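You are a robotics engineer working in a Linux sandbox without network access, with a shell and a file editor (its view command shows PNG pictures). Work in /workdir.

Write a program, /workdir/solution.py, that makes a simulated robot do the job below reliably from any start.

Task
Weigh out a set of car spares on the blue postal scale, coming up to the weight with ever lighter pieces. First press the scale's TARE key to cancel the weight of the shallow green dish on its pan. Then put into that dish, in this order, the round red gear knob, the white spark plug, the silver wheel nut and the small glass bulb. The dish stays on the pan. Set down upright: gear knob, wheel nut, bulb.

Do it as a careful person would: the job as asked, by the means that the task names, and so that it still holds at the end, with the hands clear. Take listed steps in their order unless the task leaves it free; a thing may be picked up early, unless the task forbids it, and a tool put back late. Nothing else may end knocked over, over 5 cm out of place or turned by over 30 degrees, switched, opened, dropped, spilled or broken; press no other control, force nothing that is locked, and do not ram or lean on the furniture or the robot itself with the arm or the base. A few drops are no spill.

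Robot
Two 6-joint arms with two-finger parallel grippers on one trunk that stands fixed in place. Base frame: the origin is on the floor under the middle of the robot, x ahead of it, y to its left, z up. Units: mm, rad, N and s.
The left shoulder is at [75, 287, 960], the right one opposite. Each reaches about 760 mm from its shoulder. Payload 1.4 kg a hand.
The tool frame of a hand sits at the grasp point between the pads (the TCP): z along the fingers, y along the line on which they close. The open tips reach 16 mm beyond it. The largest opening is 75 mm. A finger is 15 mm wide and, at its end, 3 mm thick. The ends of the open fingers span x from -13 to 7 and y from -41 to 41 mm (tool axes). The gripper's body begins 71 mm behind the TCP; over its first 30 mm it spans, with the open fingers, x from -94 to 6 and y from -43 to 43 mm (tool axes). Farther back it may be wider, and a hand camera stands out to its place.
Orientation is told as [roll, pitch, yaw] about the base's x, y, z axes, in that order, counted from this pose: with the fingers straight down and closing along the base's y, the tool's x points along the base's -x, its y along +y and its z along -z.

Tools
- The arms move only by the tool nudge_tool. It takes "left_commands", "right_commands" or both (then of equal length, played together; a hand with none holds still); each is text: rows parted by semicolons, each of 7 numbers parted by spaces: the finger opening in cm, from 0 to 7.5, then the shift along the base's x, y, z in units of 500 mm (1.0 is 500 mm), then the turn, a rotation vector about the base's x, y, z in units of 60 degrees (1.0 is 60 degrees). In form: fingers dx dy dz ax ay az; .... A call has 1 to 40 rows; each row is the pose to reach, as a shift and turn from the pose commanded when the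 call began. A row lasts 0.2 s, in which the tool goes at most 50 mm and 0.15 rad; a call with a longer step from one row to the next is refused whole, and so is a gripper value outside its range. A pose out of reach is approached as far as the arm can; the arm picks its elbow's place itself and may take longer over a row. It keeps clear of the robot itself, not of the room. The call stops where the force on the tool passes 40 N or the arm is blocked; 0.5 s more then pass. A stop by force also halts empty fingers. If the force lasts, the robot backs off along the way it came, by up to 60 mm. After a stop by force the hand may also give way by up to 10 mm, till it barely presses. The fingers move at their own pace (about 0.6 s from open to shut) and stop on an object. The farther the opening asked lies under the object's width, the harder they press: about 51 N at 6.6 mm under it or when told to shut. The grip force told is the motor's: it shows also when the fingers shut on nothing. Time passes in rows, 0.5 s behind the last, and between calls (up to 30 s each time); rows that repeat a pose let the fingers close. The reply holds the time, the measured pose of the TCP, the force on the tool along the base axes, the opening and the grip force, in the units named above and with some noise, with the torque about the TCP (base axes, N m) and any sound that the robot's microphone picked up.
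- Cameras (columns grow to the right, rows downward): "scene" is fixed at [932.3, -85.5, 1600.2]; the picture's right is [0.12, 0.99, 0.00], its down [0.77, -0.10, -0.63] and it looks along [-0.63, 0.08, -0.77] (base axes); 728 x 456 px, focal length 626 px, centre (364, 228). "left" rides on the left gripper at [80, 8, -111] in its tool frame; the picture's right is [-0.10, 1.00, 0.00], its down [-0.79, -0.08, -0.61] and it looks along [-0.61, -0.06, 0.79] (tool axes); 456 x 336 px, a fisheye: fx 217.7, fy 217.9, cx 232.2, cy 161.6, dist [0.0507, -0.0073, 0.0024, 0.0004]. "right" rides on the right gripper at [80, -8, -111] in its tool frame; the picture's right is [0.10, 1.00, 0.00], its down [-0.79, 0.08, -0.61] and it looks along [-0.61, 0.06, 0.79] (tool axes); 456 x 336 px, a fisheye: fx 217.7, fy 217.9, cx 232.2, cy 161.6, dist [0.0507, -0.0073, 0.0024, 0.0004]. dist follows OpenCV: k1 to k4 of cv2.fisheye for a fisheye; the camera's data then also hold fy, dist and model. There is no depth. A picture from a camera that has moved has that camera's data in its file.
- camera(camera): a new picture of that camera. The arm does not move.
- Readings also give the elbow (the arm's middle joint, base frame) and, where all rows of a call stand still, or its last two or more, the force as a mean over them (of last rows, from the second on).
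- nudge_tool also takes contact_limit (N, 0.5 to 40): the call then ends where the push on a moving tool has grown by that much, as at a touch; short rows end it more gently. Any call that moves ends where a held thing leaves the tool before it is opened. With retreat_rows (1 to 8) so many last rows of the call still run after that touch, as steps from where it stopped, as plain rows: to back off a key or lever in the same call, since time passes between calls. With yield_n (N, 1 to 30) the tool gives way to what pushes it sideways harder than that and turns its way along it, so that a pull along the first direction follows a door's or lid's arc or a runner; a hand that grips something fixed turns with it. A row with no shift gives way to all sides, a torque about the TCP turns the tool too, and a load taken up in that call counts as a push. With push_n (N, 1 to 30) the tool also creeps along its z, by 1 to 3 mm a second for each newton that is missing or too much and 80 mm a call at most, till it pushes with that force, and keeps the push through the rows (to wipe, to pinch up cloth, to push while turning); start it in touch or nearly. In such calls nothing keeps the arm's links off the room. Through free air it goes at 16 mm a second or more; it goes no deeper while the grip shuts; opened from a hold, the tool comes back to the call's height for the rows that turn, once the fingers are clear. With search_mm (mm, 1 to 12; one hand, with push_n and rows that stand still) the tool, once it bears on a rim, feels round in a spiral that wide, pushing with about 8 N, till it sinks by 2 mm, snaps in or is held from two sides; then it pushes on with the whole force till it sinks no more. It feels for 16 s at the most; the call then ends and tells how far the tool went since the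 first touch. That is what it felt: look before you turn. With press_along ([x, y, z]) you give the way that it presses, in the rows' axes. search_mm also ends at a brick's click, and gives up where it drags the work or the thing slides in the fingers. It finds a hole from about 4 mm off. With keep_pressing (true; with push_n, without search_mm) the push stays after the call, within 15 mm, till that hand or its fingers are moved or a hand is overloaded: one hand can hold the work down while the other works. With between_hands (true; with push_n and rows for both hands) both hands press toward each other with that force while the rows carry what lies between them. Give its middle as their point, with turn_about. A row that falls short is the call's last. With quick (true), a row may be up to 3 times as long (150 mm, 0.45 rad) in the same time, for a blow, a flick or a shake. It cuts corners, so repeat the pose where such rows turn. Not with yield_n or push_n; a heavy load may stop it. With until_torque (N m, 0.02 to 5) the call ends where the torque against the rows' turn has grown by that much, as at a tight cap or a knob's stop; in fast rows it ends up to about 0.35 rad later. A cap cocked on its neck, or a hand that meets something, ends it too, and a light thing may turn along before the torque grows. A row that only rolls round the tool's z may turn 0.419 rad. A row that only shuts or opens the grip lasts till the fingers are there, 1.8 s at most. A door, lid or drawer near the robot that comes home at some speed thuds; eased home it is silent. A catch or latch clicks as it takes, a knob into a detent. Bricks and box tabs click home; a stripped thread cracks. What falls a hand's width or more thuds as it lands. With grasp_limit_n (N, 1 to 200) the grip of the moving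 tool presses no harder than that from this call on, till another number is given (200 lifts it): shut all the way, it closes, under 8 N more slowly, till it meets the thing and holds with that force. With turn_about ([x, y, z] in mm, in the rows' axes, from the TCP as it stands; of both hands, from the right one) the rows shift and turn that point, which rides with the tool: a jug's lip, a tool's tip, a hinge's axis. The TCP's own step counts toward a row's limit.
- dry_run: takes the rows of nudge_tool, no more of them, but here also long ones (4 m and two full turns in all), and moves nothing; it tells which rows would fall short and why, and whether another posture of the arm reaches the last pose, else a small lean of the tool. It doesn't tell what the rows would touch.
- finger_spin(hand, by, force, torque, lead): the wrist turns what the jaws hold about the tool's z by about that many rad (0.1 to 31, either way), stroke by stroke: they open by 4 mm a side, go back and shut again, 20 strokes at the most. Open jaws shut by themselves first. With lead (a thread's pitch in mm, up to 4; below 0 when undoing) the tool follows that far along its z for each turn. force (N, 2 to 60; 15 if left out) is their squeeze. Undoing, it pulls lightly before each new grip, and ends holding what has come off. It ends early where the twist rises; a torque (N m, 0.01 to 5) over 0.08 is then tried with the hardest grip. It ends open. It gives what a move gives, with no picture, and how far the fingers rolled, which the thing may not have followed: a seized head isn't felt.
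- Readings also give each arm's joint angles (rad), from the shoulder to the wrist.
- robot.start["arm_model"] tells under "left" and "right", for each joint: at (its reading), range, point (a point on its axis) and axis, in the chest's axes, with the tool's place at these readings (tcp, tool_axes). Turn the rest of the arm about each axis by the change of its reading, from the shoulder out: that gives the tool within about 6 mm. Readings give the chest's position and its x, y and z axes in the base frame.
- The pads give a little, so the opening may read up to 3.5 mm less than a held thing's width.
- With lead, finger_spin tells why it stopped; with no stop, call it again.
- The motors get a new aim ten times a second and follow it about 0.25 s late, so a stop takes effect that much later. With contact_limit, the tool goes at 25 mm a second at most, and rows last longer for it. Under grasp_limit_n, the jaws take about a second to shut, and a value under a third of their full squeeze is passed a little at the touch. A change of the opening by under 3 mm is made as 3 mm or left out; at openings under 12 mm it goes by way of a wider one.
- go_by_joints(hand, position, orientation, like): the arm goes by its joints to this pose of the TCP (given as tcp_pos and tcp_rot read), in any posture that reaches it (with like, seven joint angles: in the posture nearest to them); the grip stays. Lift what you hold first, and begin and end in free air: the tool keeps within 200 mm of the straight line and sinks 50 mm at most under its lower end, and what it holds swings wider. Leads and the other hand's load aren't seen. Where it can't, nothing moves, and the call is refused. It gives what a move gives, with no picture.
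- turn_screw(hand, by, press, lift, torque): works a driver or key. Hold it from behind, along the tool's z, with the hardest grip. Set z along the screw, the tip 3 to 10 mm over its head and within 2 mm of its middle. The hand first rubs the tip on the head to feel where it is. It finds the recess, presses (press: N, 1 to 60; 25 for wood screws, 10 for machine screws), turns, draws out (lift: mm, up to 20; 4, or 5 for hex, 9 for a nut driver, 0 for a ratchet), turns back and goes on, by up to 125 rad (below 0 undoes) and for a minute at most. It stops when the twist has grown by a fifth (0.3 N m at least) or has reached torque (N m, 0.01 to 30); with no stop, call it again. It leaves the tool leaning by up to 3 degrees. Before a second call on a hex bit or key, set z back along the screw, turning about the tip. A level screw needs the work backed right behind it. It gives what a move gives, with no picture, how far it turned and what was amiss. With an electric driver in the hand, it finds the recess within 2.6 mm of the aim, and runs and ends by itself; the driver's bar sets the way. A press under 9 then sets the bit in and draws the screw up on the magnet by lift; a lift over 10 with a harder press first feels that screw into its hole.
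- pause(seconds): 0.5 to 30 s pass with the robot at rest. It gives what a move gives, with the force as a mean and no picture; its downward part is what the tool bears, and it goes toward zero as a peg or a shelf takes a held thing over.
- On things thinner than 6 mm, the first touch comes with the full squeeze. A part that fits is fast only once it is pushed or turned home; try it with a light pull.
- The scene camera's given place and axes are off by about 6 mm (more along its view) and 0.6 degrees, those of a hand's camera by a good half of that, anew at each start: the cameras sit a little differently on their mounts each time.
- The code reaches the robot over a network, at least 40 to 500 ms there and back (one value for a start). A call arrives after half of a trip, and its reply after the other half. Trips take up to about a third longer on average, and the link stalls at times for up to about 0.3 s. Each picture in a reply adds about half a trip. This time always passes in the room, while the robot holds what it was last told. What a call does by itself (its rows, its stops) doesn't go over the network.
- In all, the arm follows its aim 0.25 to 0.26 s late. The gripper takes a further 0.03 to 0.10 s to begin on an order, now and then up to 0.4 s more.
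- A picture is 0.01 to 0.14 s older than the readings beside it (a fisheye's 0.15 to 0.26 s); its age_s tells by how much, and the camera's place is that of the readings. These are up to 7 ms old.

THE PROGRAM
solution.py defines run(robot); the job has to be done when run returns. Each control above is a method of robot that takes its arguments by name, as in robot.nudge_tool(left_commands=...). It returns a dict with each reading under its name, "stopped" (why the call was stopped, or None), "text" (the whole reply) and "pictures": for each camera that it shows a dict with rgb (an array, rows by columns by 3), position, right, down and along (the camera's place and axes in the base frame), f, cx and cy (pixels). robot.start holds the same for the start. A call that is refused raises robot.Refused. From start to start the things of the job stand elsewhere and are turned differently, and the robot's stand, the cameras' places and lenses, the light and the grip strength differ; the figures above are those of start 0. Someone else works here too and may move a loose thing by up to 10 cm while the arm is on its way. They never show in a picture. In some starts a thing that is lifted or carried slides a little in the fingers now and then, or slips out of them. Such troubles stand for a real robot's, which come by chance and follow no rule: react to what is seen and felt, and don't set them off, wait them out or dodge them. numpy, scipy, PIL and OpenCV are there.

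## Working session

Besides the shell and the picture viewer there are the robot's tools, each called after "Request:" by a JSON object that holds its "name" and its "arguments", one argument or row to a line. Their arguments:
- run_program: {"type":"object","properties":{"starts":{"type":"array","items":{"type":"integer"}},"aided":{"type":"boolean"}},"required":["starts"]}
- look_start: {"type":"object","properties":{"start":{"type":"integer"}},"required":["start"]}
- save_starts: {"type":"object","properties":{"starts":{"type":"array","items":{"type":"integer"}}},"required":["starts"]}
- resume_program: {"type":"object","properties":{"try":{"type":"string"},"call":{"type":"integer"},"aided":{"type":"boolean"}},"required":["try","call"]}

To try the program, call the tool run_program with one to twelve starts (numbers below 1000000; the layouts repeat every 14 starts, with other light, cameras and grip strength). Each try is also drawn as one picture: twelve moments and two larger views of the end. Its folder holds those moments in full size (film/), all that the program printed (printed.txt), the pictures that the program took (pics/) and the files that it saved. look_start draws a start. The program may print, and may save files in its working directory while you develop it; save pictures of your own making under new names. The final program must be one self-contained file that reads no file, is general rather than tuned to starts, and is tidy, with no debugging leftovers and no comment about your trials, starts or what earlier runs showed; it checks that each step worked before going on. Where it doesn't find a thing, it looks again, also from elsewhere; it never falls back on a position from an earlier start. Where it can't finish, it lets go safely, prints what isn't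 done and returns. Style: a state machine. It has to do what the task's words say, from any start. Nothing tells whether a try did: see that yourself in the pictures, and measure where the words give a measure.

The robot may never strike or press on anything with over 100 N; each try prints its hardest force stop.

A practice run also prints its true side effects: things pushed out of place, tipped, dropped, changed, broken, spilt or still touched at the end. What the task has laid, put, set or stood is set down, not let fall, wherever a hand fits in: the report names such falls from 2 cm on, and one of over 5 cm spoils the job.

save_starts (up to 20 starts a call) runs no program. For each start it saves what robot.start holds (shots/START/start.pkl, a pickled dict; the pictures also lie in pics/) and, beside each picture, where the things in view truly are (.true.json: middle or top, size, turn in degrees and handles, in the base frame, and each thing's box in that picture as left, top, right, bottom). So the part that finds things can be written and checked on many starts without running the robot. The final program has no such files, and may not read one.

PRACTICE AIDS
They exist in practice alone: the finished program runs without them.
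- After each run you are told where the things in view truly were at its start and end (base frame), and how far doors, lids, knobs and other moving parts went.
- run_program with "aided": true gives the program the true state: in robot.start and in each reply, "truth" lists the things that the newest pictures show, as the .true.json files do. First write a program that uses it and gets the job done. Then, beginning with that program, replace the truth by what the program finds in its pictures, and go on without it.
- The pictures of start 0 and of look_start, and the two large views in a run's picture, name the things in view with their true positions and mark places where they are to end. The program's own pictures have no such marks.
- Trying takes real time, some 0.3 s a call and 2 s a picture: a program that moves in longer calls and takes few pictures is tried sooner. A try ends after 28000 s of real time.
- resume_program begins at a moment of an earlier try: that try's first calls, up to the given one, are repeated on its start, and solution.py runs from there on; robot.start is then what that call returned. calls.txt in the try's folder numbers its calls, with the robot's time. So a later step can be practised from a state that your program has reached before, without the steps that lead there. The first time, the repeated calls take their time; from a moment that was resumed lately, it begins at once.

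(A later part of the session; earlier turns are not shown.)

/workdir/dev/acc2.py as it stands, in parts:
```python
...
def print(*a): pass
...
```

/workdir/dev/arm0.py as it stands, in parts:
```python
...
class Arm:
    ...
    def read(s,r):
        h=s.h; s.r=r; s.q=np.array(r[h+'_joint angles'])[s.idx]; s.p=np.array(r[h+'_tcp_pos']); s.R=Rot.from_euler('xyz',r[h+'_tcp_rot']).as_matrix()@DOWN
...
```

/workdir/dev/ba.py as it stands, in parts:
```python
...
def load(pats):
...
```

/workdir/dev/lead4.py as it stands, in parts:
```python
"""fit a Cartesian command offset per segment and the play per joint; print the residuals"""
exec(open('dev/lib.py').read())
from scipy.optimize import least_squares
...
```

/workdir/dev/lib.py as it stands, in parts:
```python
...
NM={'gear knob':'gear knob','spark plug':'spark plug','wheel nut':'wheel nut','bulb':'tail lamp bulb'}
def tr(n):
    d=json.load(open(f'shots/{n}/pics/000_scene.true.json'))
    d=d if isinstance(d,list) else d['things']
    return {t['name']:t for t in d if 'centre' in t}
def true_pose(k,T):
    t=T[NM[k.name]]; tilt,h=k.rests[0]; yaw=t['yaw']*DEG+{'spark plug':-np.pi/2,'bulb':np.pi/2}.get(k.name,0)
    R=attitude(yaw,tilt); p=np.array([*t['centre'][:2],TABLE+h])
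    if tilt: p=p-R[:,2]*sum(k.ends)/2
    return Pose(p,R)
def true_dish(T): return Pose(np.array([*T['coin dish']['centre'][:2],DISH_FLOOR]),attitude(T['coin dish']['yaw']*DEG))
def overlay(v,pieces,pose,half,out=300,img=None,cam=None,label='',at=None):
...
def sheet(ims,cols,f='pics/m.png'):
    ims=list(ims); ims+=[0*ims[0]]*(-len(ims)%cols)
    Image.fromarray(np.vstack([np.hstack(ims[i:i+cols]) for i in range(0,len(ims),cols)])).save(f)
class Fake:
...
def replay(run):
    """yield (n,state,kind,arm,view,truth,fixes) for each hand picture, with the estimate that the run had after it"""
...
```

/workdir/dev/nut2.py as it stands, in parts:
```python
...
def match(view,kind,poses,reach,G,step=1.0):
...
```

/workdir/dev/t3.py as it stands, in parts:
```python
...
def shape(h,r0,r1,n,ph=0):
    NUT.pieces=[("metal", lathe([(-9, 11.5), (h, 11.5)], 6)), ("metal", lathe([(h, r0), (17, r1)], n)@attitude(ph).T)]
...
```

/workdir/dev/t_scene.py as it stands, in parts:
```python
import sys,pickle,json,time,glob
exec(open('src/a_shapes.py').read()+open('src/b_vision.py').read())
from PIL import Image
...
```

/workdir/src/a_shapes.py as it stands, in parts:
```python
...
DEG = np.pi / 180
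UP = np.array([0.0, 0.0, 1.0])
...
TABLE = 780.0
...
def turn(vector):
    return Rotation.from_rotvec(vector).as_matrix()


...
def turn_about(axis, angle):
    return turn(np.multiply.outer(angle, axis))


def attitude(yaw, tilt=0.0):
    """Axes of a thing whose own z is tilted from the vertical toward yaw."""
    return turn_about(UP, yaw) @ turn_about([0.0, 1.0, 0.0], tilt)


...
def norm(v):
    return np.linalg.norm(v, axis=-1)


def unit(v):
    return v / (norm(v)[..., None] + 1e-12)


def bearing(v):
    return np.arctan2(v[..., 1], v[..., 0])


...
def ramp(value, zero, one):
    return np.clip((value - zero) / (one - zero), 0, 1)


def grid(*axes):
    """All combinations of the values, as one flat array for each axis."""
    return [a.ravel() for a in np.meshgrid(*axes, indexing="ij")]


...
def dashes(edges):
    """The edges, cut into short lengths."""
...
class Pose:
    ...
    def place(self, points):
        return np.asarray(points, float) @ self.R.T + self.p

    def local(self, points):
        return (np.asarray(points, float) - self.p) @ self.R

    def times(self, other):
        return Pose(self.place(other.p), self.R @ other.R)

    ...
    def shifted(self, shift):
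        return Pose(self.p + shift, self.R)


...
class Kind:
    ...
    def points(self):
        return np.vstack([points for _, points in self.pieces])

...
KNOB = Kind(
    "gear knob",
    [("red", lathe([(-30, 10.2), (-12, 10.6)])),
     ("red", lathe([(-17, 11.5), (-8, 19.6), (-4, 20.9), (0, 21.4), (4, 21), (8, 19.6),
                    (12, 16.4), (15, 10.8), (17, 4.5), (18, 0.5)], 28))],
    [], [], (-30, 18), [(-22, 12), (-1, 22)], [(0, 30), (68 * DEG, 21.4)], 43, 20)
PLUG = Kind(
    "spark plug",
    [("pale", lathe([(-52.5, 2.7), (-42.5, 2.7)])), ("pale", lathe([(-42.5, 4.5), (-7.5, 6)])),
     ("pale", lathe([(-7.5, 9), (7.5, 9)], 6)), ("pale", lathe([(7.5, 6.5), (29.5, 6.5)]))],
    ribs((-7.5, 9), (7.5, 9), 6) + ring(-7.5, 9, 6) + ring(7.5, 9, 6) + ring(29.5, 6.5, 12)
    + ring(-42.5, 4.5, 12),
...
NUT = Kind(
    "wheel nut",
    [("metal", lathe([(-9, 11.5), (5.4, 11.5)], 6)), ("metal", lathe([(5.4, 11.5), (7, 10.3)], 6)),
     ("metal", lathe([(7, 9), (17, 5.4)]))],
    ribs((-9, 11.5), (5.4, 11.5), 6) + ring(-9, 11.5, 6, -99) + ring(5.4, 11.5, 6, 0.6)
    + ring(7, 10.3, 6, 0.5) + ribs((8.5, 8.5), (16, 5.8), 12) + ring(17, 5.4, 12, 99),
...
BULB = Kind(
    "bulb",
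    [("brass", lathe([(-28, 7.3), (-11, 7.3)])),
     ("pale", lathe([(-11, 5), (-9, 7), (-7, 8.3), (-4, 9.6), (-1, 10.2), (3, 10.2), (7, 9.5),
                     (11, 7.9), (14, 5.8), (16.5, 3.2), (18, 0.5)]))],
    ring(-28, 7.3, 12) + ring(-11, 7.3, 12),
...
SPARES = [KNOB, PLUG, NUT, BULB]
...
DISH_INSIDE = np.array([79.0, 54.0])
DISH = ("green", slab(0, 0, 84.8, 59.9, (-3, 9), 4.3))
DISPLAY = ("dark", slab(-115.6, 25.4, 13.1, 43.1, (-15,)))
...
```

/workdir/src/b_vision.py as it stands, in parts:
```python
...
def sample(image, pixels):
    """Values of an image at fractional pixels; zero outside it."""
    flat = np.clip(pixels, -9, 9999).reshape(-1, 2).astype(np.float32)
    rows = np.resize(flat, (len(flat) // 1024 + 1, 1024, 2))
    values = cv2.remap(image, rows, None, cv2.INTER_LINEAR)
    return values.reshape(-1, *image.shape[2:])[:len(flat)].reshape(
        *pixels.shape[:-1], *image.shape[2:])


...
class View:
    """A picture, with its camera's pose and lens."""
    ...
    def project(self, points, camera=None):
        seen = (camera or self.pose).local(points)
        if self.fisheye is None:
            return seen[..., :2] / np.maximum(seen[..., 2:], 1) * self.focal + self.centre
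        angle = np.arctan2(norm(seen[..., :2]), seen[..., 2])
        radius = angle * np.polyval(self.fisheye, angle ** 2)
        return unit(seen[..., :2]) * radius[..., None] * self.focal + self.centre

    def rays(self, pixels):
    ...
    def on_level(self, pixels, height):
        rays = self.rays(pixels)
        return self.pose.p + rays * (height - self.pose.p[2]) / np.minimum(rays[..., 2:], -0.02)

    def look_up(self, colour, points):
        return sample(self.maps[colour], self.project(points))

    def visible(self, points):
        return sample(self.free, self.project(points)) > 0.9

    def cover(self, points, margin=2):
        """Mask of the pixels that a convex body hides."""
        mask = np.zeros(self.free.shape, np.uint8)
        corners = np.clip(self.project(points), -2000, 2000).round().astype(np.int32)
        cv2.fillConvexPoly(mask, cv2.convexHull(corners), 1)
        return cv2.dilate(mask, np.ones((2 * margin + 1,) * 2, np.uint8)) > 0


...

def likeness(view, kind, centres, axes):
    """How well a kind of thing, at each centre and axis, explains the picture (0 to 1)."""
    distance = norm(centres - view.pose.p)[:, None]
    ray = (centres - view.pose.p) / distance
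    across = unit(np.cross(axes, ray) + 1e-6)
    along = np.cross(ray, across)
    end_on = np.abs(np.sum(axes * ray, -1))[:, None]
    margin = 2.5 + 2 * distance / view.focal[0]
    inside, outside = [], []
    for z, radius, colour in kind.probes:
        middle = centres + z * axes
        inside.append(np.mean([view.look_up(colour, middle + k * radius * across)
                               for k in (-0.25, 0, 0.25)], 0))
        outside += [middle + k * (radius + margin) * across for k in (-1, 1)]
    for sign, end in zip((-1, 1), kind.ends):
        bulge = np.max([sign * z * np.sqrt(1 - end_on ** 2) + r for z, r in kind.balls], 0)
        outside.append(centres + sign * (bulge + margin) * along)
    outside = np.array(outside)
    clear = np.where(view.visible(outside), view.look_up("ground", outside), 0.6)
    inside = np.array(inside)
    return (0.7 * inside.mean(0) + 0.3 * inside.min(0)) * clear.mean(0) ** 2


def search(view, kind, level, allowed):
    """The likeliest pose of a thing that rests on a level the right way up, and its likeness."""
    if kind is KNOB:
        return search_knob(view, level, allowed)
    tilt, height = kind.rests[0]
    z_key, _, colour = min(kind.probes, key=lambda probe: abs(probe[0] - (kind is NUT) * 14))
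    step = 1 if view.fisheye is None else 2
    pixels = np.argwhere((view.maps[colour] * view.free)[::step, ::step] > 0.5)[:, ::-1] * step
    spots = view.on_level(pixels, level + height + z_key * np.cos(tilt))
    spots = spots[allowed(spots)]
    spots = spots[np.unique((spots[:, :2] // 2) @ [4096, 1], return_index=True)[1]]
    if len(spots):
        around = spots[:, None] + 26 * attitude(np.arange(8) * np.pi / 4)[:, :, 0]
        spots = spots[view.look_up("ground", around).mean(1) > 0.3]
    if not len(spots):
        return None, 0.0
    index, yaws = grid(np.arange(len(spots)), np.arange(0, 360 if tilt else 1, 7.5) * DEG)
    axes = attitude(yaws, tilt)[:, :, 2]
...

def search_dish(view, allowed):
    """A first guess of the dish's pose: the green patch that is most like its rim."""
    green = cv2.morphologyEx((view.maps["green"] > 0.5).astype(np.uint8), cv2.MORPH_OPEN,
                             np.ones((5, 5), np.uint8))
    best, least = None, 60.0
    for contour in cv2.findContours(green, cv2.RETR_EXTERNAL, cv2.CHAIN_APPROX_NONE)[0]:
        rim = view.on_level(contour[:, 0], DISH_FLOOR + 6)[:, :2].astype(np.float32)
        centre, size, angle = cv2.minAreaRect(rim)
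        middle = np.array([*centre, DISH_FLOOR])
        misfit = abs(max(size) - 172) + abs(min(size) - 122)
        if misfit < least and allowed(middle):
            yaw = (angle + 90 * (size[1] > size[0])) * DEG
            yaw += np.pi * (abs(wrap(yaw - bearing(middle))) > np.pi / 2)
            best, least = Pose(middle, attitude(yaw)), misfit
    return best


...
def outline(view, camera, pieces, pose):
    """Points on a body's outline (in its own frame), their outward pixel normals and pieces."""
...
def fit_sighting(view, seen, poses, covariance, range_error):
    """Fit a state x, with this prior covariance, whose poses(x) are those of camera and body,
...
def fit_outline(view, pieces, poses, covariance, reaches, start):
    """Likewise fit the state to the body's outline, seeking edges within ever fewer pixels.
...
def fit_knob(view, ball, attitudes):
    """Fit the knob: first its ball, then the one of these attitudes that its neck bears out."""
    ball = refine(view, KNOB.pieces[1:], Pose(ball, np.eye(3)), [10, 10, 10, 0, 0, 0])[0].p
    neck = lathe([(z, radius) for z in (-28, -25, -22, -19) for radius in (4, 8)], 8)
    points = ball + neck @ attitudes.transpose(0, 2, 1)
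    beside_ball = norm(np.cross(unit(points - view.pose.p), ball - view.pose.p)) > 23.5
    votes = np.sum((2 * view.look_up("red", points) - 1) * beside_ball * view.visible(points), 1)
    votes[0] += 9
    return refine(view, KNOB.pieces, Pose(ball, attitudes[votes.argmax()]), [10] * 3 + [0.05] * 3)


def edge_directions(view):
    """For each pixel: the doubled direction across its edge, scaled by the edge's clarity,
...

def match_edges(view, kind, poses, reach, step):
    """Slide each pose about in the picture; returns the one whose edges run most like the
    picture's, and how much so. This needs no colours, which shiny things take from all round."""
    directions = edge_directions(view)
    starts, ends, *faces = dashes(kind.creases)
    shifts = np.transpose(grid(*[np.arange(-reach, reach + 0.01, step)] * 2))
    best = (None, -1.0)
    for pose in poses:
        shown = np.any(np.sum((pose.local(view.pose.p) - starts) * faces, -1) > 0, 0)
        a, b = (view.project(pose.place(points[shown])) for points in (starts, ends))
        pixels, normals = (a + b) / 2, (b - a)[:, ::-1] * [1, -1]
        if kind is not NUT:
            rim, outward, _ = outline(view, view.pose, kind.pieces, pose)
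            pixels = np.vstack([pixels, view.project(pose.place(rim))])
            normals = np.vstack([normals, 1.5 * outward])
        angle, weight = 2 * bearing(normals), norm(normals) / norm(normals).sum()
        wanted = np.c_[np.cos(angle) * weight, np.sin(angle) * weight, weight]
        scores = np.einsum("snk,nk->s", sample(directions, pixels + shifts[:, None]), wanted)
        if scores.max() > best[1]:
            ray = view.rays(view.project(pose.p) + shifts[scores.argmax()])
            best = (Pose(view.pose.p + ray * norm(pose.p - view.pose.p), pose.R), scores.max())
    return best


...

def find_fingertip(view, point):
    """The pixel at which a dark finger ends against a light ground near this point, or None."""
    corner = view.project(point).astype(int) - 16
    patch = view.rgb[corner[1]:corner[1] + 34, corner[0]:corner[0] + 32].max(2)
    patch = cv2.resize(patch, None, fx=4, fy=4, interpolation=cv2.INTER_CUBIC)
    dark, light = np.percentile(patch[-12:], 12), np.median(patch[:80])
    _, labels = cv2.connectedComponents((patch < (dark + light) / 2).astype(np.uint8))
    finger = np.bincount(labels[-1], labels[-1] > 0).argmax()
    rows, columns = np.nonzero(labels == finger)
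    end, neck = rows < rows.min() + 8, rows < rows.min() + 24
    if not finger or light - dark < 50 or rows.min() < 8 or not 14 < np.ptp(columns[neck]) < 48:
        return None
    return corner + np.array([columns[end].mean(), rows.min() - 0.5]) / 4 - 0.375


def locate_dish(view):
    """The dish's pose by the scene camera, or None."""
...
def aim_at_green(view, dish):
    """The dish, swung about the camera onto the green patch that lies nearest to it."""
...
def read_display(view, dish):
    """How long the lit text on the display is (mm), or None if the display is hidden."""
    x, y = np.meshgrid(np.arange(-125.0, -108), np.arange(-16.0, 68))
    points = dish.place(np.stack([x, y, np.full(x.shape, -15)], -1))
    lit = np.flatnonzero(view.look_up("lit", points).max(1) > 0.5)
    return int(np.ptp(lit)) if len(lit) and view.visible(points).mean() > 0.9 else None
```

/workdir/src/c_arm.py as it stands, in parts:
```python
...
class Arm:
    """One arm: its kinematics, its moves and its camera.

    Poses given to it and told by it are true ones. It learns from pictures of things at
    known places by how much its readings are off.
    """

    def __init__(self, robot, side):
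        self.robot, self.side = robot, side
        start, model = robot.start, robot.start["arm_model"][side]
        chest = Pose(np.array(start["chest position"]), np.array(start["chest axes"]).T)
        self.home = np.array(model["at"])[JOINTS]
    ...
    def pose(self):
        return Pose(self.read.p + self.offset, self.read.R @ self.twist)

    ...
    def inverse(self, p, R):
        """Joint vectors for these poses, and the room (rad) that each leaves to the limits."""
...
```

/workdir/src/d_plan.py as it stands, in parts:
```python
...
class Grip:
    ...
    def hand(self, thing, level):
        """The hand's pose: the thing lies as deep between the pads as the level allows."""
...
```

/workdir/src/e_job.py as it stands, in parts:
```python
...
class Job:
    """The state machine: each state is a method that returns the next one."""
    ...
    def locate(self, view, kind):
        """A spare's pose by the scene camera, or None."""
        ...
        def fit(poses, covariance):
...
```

```bash
cd /workdir && export OMP_NUM_THREADS=1 && cat > dev/mkset.py <<'E'
"""cache hand pictures of runs, with estimates and truth"""
exec(open('dev/lib.py').read())
os.makedirs('cache',exist_ok=True)
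for run in sorted(sum((glob.glob('runs/'+a) for a in sys.argv[1:]),[])):
    out=[]; dish=None
    for n,st,kind,a,v,T,fx in replay(run):
        if fx and fx[-1]['dish']: dish=fx[-1]['pose']
        out.append(dict(run=run[5:8]+'_'+run[14:],n=n,st=st,kind=kind,side=a.side,pic=a.robot.pic['pictures'][a.side],cam=(v.pose.p,v.pose.R),free=v.free>0,hand=(a.pose.p,a.pose.R),mount=(a.mount.p,a.mount.R),width=a.width,T=T,fx=fx,dish=dish,T0={t['name']:t for t in a.robot.start.get('truth',[]) if 'centre' in t}))
    pickle.dump(out,open(f'cache/{run[5:]}.pkl','wb'))
E
python dev/mkset.py '01[2-5]*'; cat >> dev/lib.py <<'E'
import builtins
def cached(pat='*'):
    for f in sorted(sum((glob.glob(f'cache/{p}.pkl') for p in pat.split(',')),[])):
        yield from pickle.load(open(f,'rb'))
def view_of(c):
    v=View(c['pic']); v.pose=Pose(*c['cam']); v.free=c['free'].astype(np.float32); return v
E
python - <<'E'
exec(open('dev/lib.py').read())
C=list(cached()); print(len(C)); print(C[50]['T'])
E
```

```text
399
{'postal scale tare key': {'name': 'postal scale tare key', 'centre': [475.0, -63.0, 809.0], 'handles': [[475.0, -63.0, 811.0]], 'moves': 'slides', 'axis': [0.0, 0.0, -1.0], 'now': -0.0, 'shut_open': [0.0, 3.0]}, 'gear knob': {'name': 'gear knob', 'centre': [632.0, 15.0, 844.0], 'size': [44.0, 44.0, 48.0], 'yaw': 25.0, 'tilt': 0, 'foot_top_z': [820.0, 868.0]}, 'spark plug': {'name': 'spark plug', 'centre': [546.0, -17.0, 829.0], 'size': [15.0, 82.0, 18.0], 'yaw': -45.0, 'tilt': 0, 'foot_top_z': [820.0, 838.0]}, 'wheel nut': {'name': 'wheel nut', 'centre': [511.0, 272.0, 793.0], 'size': [23.0, 20.0, 26.0], 'yaw': -51.0, 'tilt': 0, 'foot_top_z': [780.0, 806.0]}, 'tail lamp bulb': {'name': 'tail lamp bulb', 'centre': [567.0, 138.0, 790.0], 'size': [18.0, 46.0, 21.0], 'yaw': 25.0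, 'tilt': 0, 'foot_top_z': [780.0, 801.0]}, 'coin dish': {'name': 'coin dish', 'centre': [587.0, -5.0, 822.0], 'size': [170.0, 120.0, 12.0], 'yaw': 1.0, 'tilt': 0, 'foot_top_z': [816.0, 828.0]}, 'postal scale': {'name': 'postal scale', 'centre': [560.0, -6.0, 798.0], 'size': [200.0, 225.0, 36.0], 'yaw': -89.0, 'tilt': 0, 'foot_top_z': [780.0, 816.0]}, 'rubber stamp': {'name': 'rubber stamp', 'centre': [735.0, -113.0, 819.0], 'size': [62.0, 32.0, 78.0], 'yaw': -89.0, 'tilt': 0, 'foot_top_z': [780.0, 858.0], 'handles': [[735.0, -113.0, 841.0]]}, 'envelope': {'name': 'envelope', 'centre': [751.0, 338.0, 782.0], 'size': [225.0, 105.0, 4.0], 'yaw': -93.0, 'tilt': 0, 'foot_top_z': [780.0, 784.0]}, 'ink cartridge': {'name': 'ink cartridge', 'centre': [875.0, -130.0, 791.0], 'size': [34.0, 30.0, 22.0], 'yaw': -79.0, 'tilt': 0, 'foot_top_z': [780.0, 802.0]}, 'report': {'name': 'report', 'centre': [839.0, -310.0, 782.0], 'size': [216.0, 279.0, 5.0], 'yaw': -87.0, 'tilt': 0, 'foot_top_z': [780.0, 785.0]}}
```

```bash
cd /workdir && export OMP_NUM_THREADS=1 && ls runs/015_start6/pics | head -4; cat > dev/t_dish.py <<'E'
exec(open('dev/lib.py').read())
rng=np.random.default_rng(1); K={k.name:k for k in SPARES}
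def setup(c):
    v=view_of(c); dish=Pose(*c['fx'][-1]['pose']); D=true_dish(c['T0']); M=dish.times(D.inverse())
    for k in SPARES:
        if NM[k.name] in c['T']:
            t=true_pose(k,c['T']); t.p[2]+=c['T'][NM[k.name]]['foot_top_z'][0]-780
            for _,pts in k.pieces: v.free[v.cover(M.times(t).place(pts),3)]=0
    return v,dish
def A(v,dish,poses,cov):
    starts=[np.zeros(6),fit_sighting(v,aim_at_green(v,dish),poses,cov,0.1)[0]]
    return max((fit_outline(v,[DISH,DISPLAY],poses,cov,(12,8,5,3,1.5,1.5),x) for x in starts),key=lambda r:r[2])
def B(v,dish,poses,cov):
    starts=[np.zeros(6),fit_sighting(v,aim_at_green(v,dish),poses,cov,0.1)[0]]
    x=max((fit_outline(v,[DISH],poses,cov,(24,16,10,6,4,3),x) for x in starts),key=lambda r:r[2])[0]
    return fit_outline(v,[DISH,DISPLAY],poses,cov,(3,1.5,1.5),x)
def N(v,dish,poses,cov): return fit_dish(v,dish,poses,cov)
meths=[eval(m) for m in sys.argv[2]]; bad={m:0 for m in meths}; tot=0; ims=[]; shares=[]
for c in cached(sys.argv[1]):
    if not c['fx'] or not c['fx'][-1]['dish'] or (os.environ.get('ST') and c['st']!=os.environ['ST']): continue
    v,dish=setup(c); H=Pose(*c['hand']); mount=Pose(*c['mount']); sd=np.array([8,8,6,2*DEG,2*DEG,2*DEG]); res=[]
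    for trial in range(3):
        e=rng.normal(size=6)*sd*(trial>0); hand=Pose(H.p+e[:3],H.R@turn(e[3:])); v.pose=hand.times(mount)
        poses=lambda x,hand=hand:(Pose(hand.p+x[:3],hand.R@turn(x[3:6])).times(mount),dish)
        for m in meths:
            x,_,s=m(v,dish,poses,np.diag(sd**2)); res.append((m,s,poses(x)[0]))
    best=max(res,key=lambda r:r[1]); tcp=lambda cam:cam.times(mount.inverse()).p; tot+=3; shares.append(best[1])
    for m,s,cam in res:
        d=norm(tcp(cam)-tcp(best[2]))
        if d>3:
            bad[m]+=1
            if m is meths[-1]: ims.append(overlay(v,[DISH,DISPLAY],dish,170,cam=cam,label=f"{c['run']} {c['n']} {s:.2f}/{best[1]:.2f} {d:.0f}",at=v.pose.place([0,-20,100])))
print(tot,{m.__name__:b for m,b in bad.items()},np.percentile(np.array(shares)*100,[0,5,25,50]))
if ims: sheet(ims[:12],6)
E
ST=set_down python dev/t_dish.py '015*' AB
```

```text
000_left.json
000_left.png
000_right.json
000_right.png
126 {'A': 10, 'B': 5} [53.1 58.3 83.5 90.2]
```

View /workdir/pics/m.png

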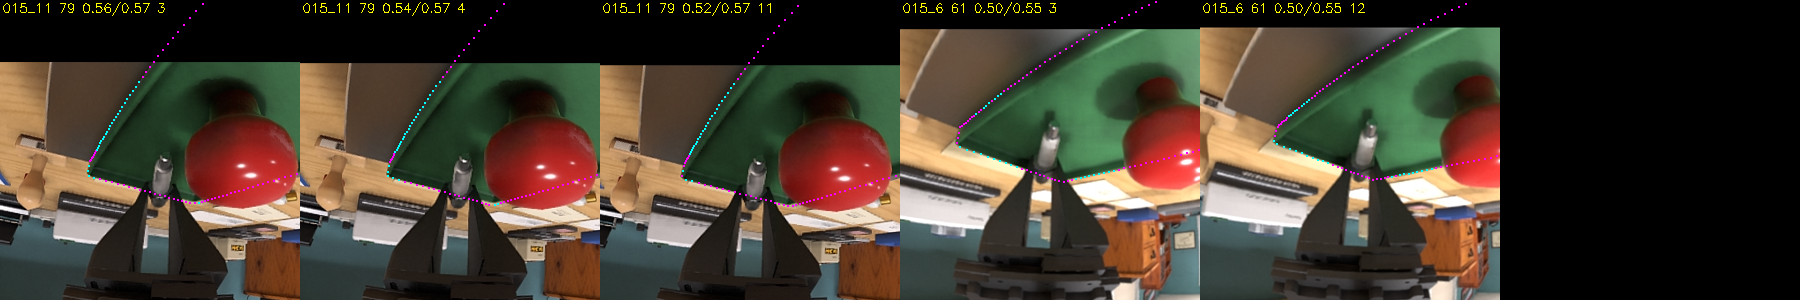

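```bash
cd /workdir && export OMP_NUM_THREADS=1 && python - <<'E'
exec(open('dev/lib.py').read())
ims=[];ims2=[]
for n in (10,7,0,4,12,17):
    st=pickle.load(open(f'shots/{n}/start.pkl','rb')); T=tr(n); job=Job(Fake(st)); v=View(st['pictures']['scene']); job.dish=locate_dish(v)
    M=job.dish.times(true_dish(T).inverse()); t=M.times(true_pose(NUT,T)); p=job.locate(v,NUT)
    s=search(v,NUT,TABLE,lambda q:norm((q-t.p)[...,:2])<15)[1]; s2=search(v,NUT,TABLE,lambda q:norm((q-p.p)[...,:2])<15)[1]
    ims.append(overlay(v,NUT.pieces,p,80,label=f'{n} {s:.2f} {s2:.2f}',at=(t.p+p.p)/2)); ims2.append(overlay(v,None,p,80,img=v.maps['metal'],at=(t.p+p.p)/2))
sheet(ims+ims2,6)
E
```

```text
(no output)
```

View /workdir/pics/m.png

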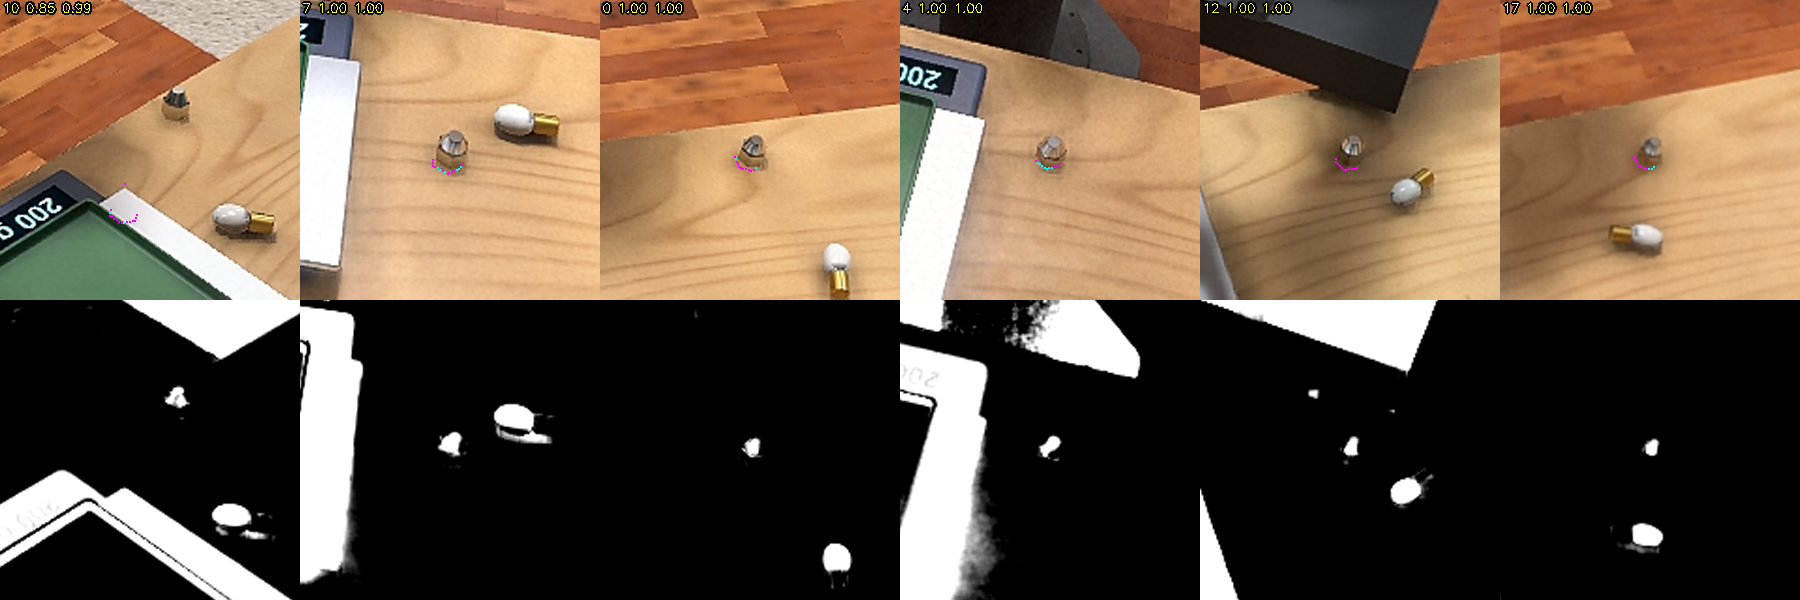

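```bash
cd /workdir && export OMP_NUM_THREADS=1 && cp -r src src_v015 && python - <<'E'
p='src/b_vision.py'; s=open(p).read()
a=s.index('def likeness('); b=s.index('def search_dish(')
s=s[:a]+'''def likeness(view, kind, centres, axes):
    """How well a kind of thing, at each centre and axis, explains the colours (0 to 1)."""
    distance = norm(centres - view.pose.p)[:, None]
    ray = (centres - view.pose.p) / distance
    across = unit(np.cross(axes, ray) + 1e-6)
    along = np.cross(ray, across)
    margin = 2 + 2 * distance / view.focal[0]
    inside, outside = [], []
    for z, radius, colour in kind.probes:
        middle = centres + z * axes
        inside.append(np.mean([view.look_up(colour, middle + k * radius * across, 0.5)
                               for k in (-0.25, 0, 0.25)], 0))
        outside += [middle + k * (radius + margin) * across for k in (-1, 1)]
    for sign, (z, radius) in ((-1, kind.balls[0]), (1, kind.balls[-1])):
        outside += [centres + z * axes + (radius + margin) * (
            sign * np.cos(a) * along + np.sin(a) * across) for a in np.arange(-2, 3) * 30 * DEG]
    clear = view.look_up("ground", np.array(outside), 0.75)
    return (0.7 * np.mean(inside, 0) + 0.3 * np.min(inside, 0)) * clear.mean(0) ** 2


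def search(view, kind, level, allowed):
    """The few likeliest poses, by colour, of a thing that rests on a level."""
    if kind is KNOB:
        return search_knob(view, level, allowed)
    tilt, height = kind.rests[0]
    z_key, _, colour = min(kind.probes, key=lambda probe: abs(probe[0] - (kind is NUT) * 14))
    step = 1 if view.fisheye is None else 2
    pixels = np.argwhere((view.maps[colour] * view.free)[::step, ::step] > 0.5)[:, ::-1] * step
    spots = view.on_level(pixels, level + height + z_key * np.cos(tilt))
    spots = spots[allowed(spots)]
    spots = spots[np.unique((spots[:, :2] // 3) @ [4096, 1], return_index=True)[1]]
    round_about = spots[:, None] + 26 * attitude(np.arange(8) * np.pi / 4)[:, :, 0]
    spots = spots[view.look_up("ground", round_about, 0.5).mean(1) > 0.3]
    if not len(spots):
        return []
    index, yaws = grid(np.arange(len(spots)), np.arange(0, 360 if tilt else 1, 10) * DEG)
    axes = attitude(yaws, tilt)[:, :, 2]
    centres = spots[index] - z_key * axes
    scores, found = likeness(view, kind, centres, axes), []
    least = max(0.25, 0.6 * scores.max())
    while scores.max() > least and len(found) < 3:
        top = scores.argmax()
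        nearby = (norm(centres - centres[top]) < 18) & (axes @ axes[top] > 0.5)
        alike = ramp(scores / scores[top], 0.85, 1) * nearby
        found.append(Pose(alike @ centres / alike.sum(), attitude(bearing(alike @ axes), tilt)))
        scores[nearby] = 0
    return found


def search_knob(view, level, allowed):
    """The likely places of the knob's ball: red patches of a size that suits this level."""
    red = cv2.morphologyEx((view.maps["red"] > 0.3).astype(np.uint8), cv2.MORPH_OPEN,
                           np.ones((3, 3), np.uint8))
    found = []
    for contour in cv2.findContours(red, cv2.RETR_EXTERNAL, cv2.CHAIN_APPROX_NONE)[0]:
        if len(contour) > 30:
            patch = cv2.drawContours(np.zeros_like(red), [contour], 0, 1, cv2.FILLED)
            depth = cv2.distanceTransform(patch, cv2.DIST_L2, 5)
            pixel = np.argwhere(depth > 0.7 * depth.max()).mean(0)[::-1]
            distance = view.focal[0] * np.sqrt(1500 / patch.sum())
            ball = view.pose.p + view.rays(pixel) * distance
            resting = view.on_level(pixel, level + 27)
            if abs(ball[2] - resting[2]) < 14 + 0.16 * distance and allowed(resting):
                found.append(Pose(ball if view.fisheye else resting, np.eye(3)))
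    return found


'''+s[b:]
s=s.replace('''    def look_up(self, colour, points):
        return sample(self.maps[colour], self.project(points))
''','''    def look_up(self, colour, points, hidden):
        """How much the points have a colour, with a stand-in for those that are hidden."""
        pixels = self.project(points)
        return np.where(sample(self.free, pixels) > 0.9, sample(self.maps[colour], pixels), hidden)
''')
s=s.replace('''(2 * view.look_up("red", points) - 1) * beside_ball * view.visible(points), 1)''','''(2 * view.look_up("red", points, 0.5) - 1) * beside_ball, 1)''')
s=s.replace('''view.look_up("lit", points).max(1)''','''view.look_up("lit", points, 0).max(1)''')
a=s.index('def match_edges('); b=s.index('def find_fingertip(')
s=s[:a]+'''def match(view, kind, poses, reach, step, by_colour):
    """Slide each pose about in the picture; returns the best and its score.

    What counts is that its edges run like the picture's, and in part that its colours are
    right: shiny things take theirs from all round.
    """
    directions = edge_directions(view)
    starts, ends, *faces = dashes(kind.creases)
    shifts = np.transpose(grid(*[np.arange(-reach, reach + 0.01, step)] * 2))
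    best = (None, -1.0)
    for pose in poses:
        shown = np.any(np.sum((pose.local(view.pose.p) - starts) * faces, -1) > 0, 0)
        a, b = (view.project(pose.place(points[shown])) for points in (starts, ends))
        pixels, normals = (a + b) / 2, (b - a)[:, ::-1] * [1, -1]
        if kind is not NUT:
            rim, outward, _ = outline(view, view.pose, kind.pieces, pose)
            pixels = np.vstack([pixels, view.project(pose.place(rim))])
            normals = np.vstack([normals, 1.5 * outward])
        angle, weight = 2 * bearing(normals), norm(normals) / norm(normals).sum()
        wanted = np.c_[np.cos(angle) * weight, np.sin(angle) * weight, weight]
        scores = np.einsum("snk,nk->s", sample(directions, pixels + shifts[:, None]), wanted)
        tops = np.argsort(-scores)[:40]
        centres = view.pose.p + norm(pose.p - view.pose.p) * view.rays(
            view.project(pose.p) + shifts[tops])
        scores = scores[tops] + by_colour * likeness(view, kind, centres, pose.R[:, 2])
        if scores.max() > best[1]:
            best = (Pose(centres[scores.argmax()], pose.R), scores.max())
    return best


def match_thing(view, kind, near, axis, angles, by_colour=0.25):
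    """Fit a plug, nut or bulb that is near a pose but for a turn about the axis."""
    def variants(pose, turns, stretches):
        return [Pose(view.pose.p + (pose.p - view.pose.p) * stretch, R @ pose.R)
                for stretch in stretches for R in turn_about(axis, np.array(turns) * DEG)]

    pose, reach = near, 9 * view.focal[0] / max(100, norm(near.p - view.pose.p))
    for turns, stretches, *slides in ((angles, (0.94, 1, 1.06), reach, 1),
                                      ((-6, -3, 0, 3, 6), (0.97, 1, 1.03), 2, 0.5),
                                      ((-1.5, 0, 1.5), (0.98, 1, 1.02), 1, 0.25)):
        pose, score = match(view, kind, variants(pose, turns, stretches), *slides, by_colour)
    return pose, score


def fit_resting(view, kind, near, may_have_fallen):
    """The pose of a thing that rests near this one, and how well it fits."""
    if kind is KNOB:
        fallen = attitude(np.arange(0, 360, 5) * DEG, KNOB.rests[1][0])
        pose, share = fit_knob(view, near.p, np.r_[np.eye(3)[None], fallen])
        R = np.eye(3) if pose.R[2, 2] > 0.8 else attitude(bearing(pose.R[:, 2]), KNOB.rests[1][0])
        return Pose(pose.p, R), share * view.look_up("red", pose.place(0.7 * KNOB.points), 1).mean()
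    if kind is not NUT:
        return match_thing(view, kind, near, UP, range(-16, 17, 4))
    standing = Pose(near.p, near.R if near.R[2, 2] > 0.8 else np.eye(3))
    fits = [match_thing(view, NUT, standing, UP, range(-24, 25, 12))]
    if may_have_fallen:
        lying = Pose(near.p, attitude(0.0, 90 * DEG) @ attitude(30 * DEG))
        fits.append(match_thing(view, NUT, lying, UP, range(0, 360, 15)))
    return max(fits, key=lambda fit: fit[1] + 0.02 * fit[0].R[2, 2])


def fit_held(view, kind, near, hinge):
    """The pose of a thing in the fingers, which may have slid, and turned about the hinge."""
    if kind is KNOB:
        turns = turn_about(hinge, np.r_[0, -60:61:10] * DEG)
        return fit_knob(view, near.p, turns @ near.R)
    return match_thing(view, kind, near, hinge, range(-36, 37, 9))


def fit_dish(view, dish, poses, covariance):
    """Fit a state, as in fit_sighting, to the outlines of the dish and the display."""
    starts = [np.zeros(len(covariance)),
              fit_sighting(view, aim_at_green(view, dish), poses, covariance, 0.1)[0]]
    fits = [fit_outline(view, [DISH], poses, covariance, (24, 16, 10, 6, 4, 3), x) for x in starts]
    return fit_outline(view, [DISH, DISPLAY], poses, covariance, (3, 1.5, 1.5),
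                       max(fits, key=lambda fit: fit[2])[0])


'''+s[b:]
s=s.replace("    rows = np.resize(flat,","    rows = np.resize(flat,")
open(p,'w').write(s)
p='src/a_shapes.py'; s=open(p).read()
s=s.replace('''[(-17, 11.5), (-8, 19.6), (-4, 20.9), (0, 21.4), (4, 21), (8, 19.6),
                    (12, 16.4), (15, 10.8), (17, 4.5), (18, 0.5)]''','''[(-17, 11.8), (-8, 20), (-4, 21.4), (0, 21.9), (4, 21.5), (8, 20.1),
                    (12, 17), (15, 11.6), (17, 5.5), (18.2, 0.5)]''').replace("[(-30, 10.2), (-12, 10.6)]","[(-30, 10.4), (-12, 10.8)]").replace("(68 * DEG, 21.4)","(68 * DEG, 21.5)")
open(p,'w').write(s)
E
cat > dev/t_find.py <<'E'
"""t_find.py KIND pat : best true and best false candidate in each cached hand view"""
exec(open('dev/lib.py').read())
K=eval(sys.argv[1]); good=[]; false=[]; t0=time.time(); half={NUT:32,PLUG:62,BULB:40,KNOB:55}[K]
for c in cached(sys.argv[2]):
    if c['kind']!=K.name or NM[K.name] not in c['T'] or c['st'] not in('approach','descend','inspect') or c['dish'] is None: continue
    v=view_of(c); dish=Pose(*c['dish']); M=dish.times(true_dish(c['T0']).inverse()); tt=c['T'][NM[K.name]]
    t=true_pose(K,c['T']); t.p[2]+=tt['foot_top_z'][0]-780; t=M.times(t)
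    if norm(t.p-v.pose.p)>260 or not v.visible(t.p): continue
    cands=[]
    for level in (TABLE,820):
        def allowed(p):
            l=np.abs(dish.local(p)[...,:2]); ind=(l<DISH_INSIDE).all(-1); bes=(l[...,1]>100)|(np.abs(dish.local(p)[...,0]+28)>115)
            return (norm((p-t.p)[...,:2])<150)&(ind if level>TABLE else bes&(dish.local(p)[...,0]<200))
        cands+=search(v,K,level,allowed)
    cands.append(t.shifted([35,-35,0])); fits=[fit_resting(v,K,g,False) for g in cands]
    ang=lambda p:norm(np.cross(unit(p.p-v.pose.p),t.p-v.pose.p))
    ok=[f for f in fits[:-1] if ang(f[0])<13 and (K is KNOB or f[0].R[:,2]@t.R[:,2]>.9)]; no=[f for f in fits if f not in ok and (ang(f[0])>13 or f is not fits[-1])]
    a=max(ok,key=lambda f:f[1],default=(t,0)); b=max(no,key=lambda f:f[1],default=(t,0)); lab=f"{c['run']} {c['n']} {a[1]:.2f} {b[1]:.2f}"
    good.append((a[1],overlay(v,K.pieces,a[0],half,200,label=lab),a[0].p[2]-t.p[2])); false.append((-b[1],overlay(v,K.pieces,b[0],half,200,label=lab)))
good.sort(key=lambda o:o[0]); false.sort(key=lambda o:o[0])
print(K.name,len(good),'true',np.percentile([100*o[0] for o in good],[0,5,25,50,100]),'false',np.percentile([-100*o[0] for o in false],[50,75,95,100]),'dz %.1f'%np.mean([o[2] for o in good]),'%.1fs'%((time.time()-t0)/len(good)))
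sheet([o[1] for o in good[:9]+false[:9]],9,f'pics/f_{sys.argv[1]}.png')
E
(python dev/t_find.py NUT '01[45]*'; python dev/t_find.py KNOB '01[45]*') & (python dev/t_find.py PLUG '01[45]*'; python dev/t_find.py BULB '01[245]*'); wait; python - <<'E'
from PIL import Image; import numpy as np
Image.fromarray(np.vstack([np.array(Image.open(f'/workdir/pics/f_{k}.png')) for k in ('NUT','PLUG','BULB')])).save('/workdir/pics/m.png')
E
```

```text
Traceback (most recent call last):
  File "/workdir/dev/t_find.py", line 8, in <module>
    if norm(t.p-v.pose.p)>260 or not v.visible(t.p): continue
                                     ~~~~~~~~~^^^^^
  File "<string>", line 281, in visible
  File "<string>", line 206, in sample
TypeError: reshape() takes exactly 1 argument (0 given)
Traceback (most recent call last):
  File "/workdir/dev/t_find.py", line 8, in <module>
    if norm(t.p-v.pose.p)>260 or not v.visible(t.p): continue
                                     ~~~~~~~~~^^^^^
  File "<string>", line 281, in visible
  File "<string>", line 206, in sample
TypeError: reshape() takes exactly 1 argument (0 given)
Traceback (most recent call last):
  File "/workdir/dev/t_find.py", line 8, in <module>
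    if norm(t.p-v.pose.p)>260 or not v.visible(t.p): continue
                                     ~~~~~~~~~^^^^^
  File "<string>", line 281, in visible
  File "<string>", line 206, in sample
TypeError: reshape() takes exactly 1 argument (0 given)
Traceback (most recent call last):
  File "/workdir/dev/t_find.py", line 8, in <module>
    if norm(t.p-v.pose.p)>260 or not v.visible(t.p): continue
                                     ~~~~~~~~~^^^^^
  File "<string>", line 281, in visible
  File "<string>", line 206, in sample
TypeError: reshape() takes exactly 1 argument (0 given)
Traceback (most recent call last):
  File "<stdin>", line 2, in <module>
FileNotFoundError: [Errno 2] No such file or directory: '/workdir/pics/f_NUT.png'
```

View /workdir/pics/m.png

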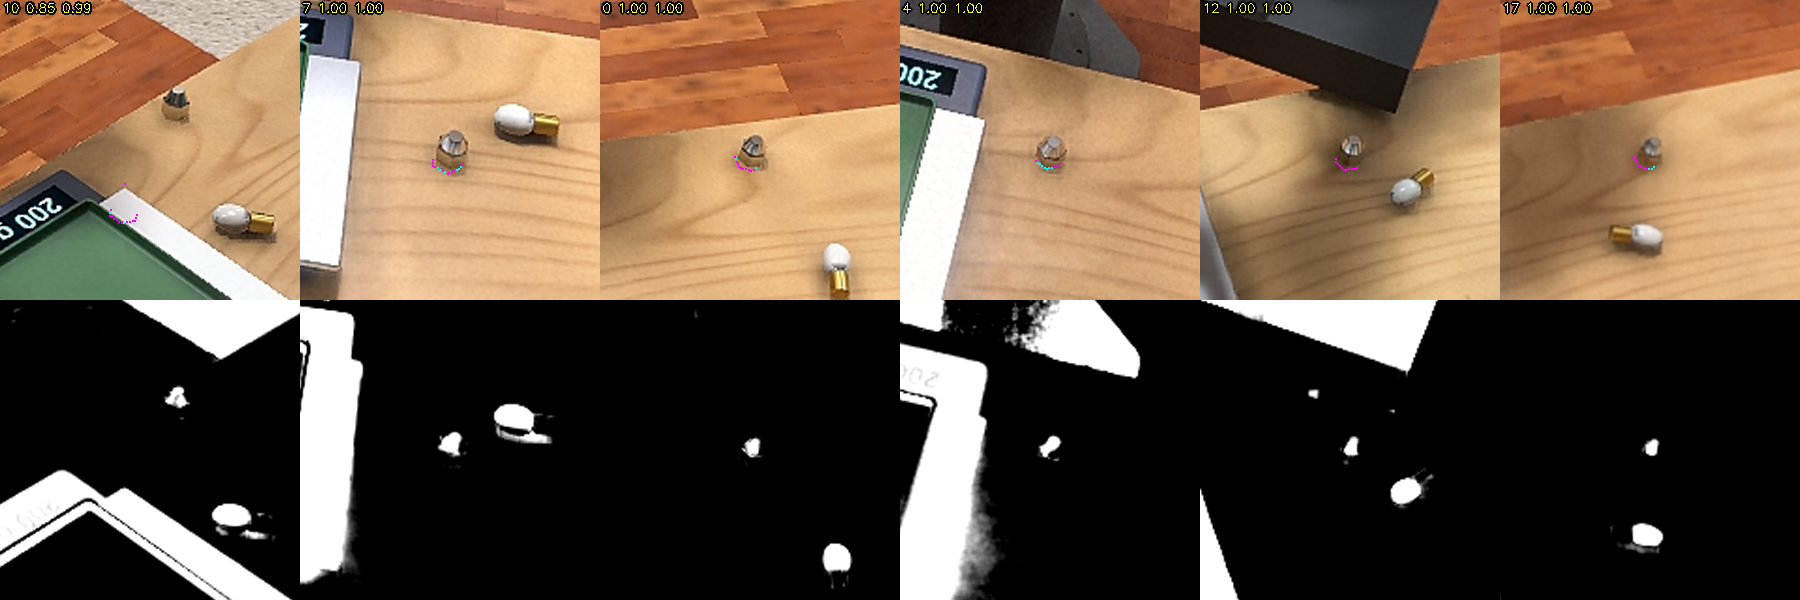

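```bash
cd /workdir && export OMP_NUM_THREADS=1 && python - <<'E'
p='src/b_vision.py'; s=open(p).read()
s=s.replace("        *pixels.shape[:-1], *image.shape[2:])","        pixels.shape[:-1] + image.shape[2:])")
open(p,'w').write(s)
E
cat > dev/vs.py <<'E'
import sys
from PIL import Image; import numpy as np
Image.fromarray(np.vstack([np.array(Image.open(f'/workdir/pics/f_{k}.png')) for k in sys.argv[1:]])).save('/workdir/pics/m.png')
E
(python dev/t_find.py NUT '01[45]*'; python dev/t_find.py KNOB '01[45]*') 2>&1 | tail -5 & (python dev/t_find.py PLUG '01[45]*'; python dev/t_find.py BULB '01[245]*') 2>&1 | tail -5; wait; python dev/vs.py NUT PLUG BULB
```

```text
wheel nut 36 true [47.8 48.1 54.  58.7 65.5] false [34.9 41.  43.8 52.9] dz -2.5 0.4s
gear knob 46 true [ 0.  77.8 91.1 95.6 99.1] false [ 1.1  6.  11.4 96.3] dz -0.6 0.1s
spark plug 53 true [ 0.   0.  54.1 61.2 75. ] false [44.2 50.7 54.3 56.2] dz -2.2 1.4s
bulb 29 true [ 0.  53.8 62.1 71.2 82. ] false [35.1 37.4 43.6 47.7] dz 1.6 0.9s
```

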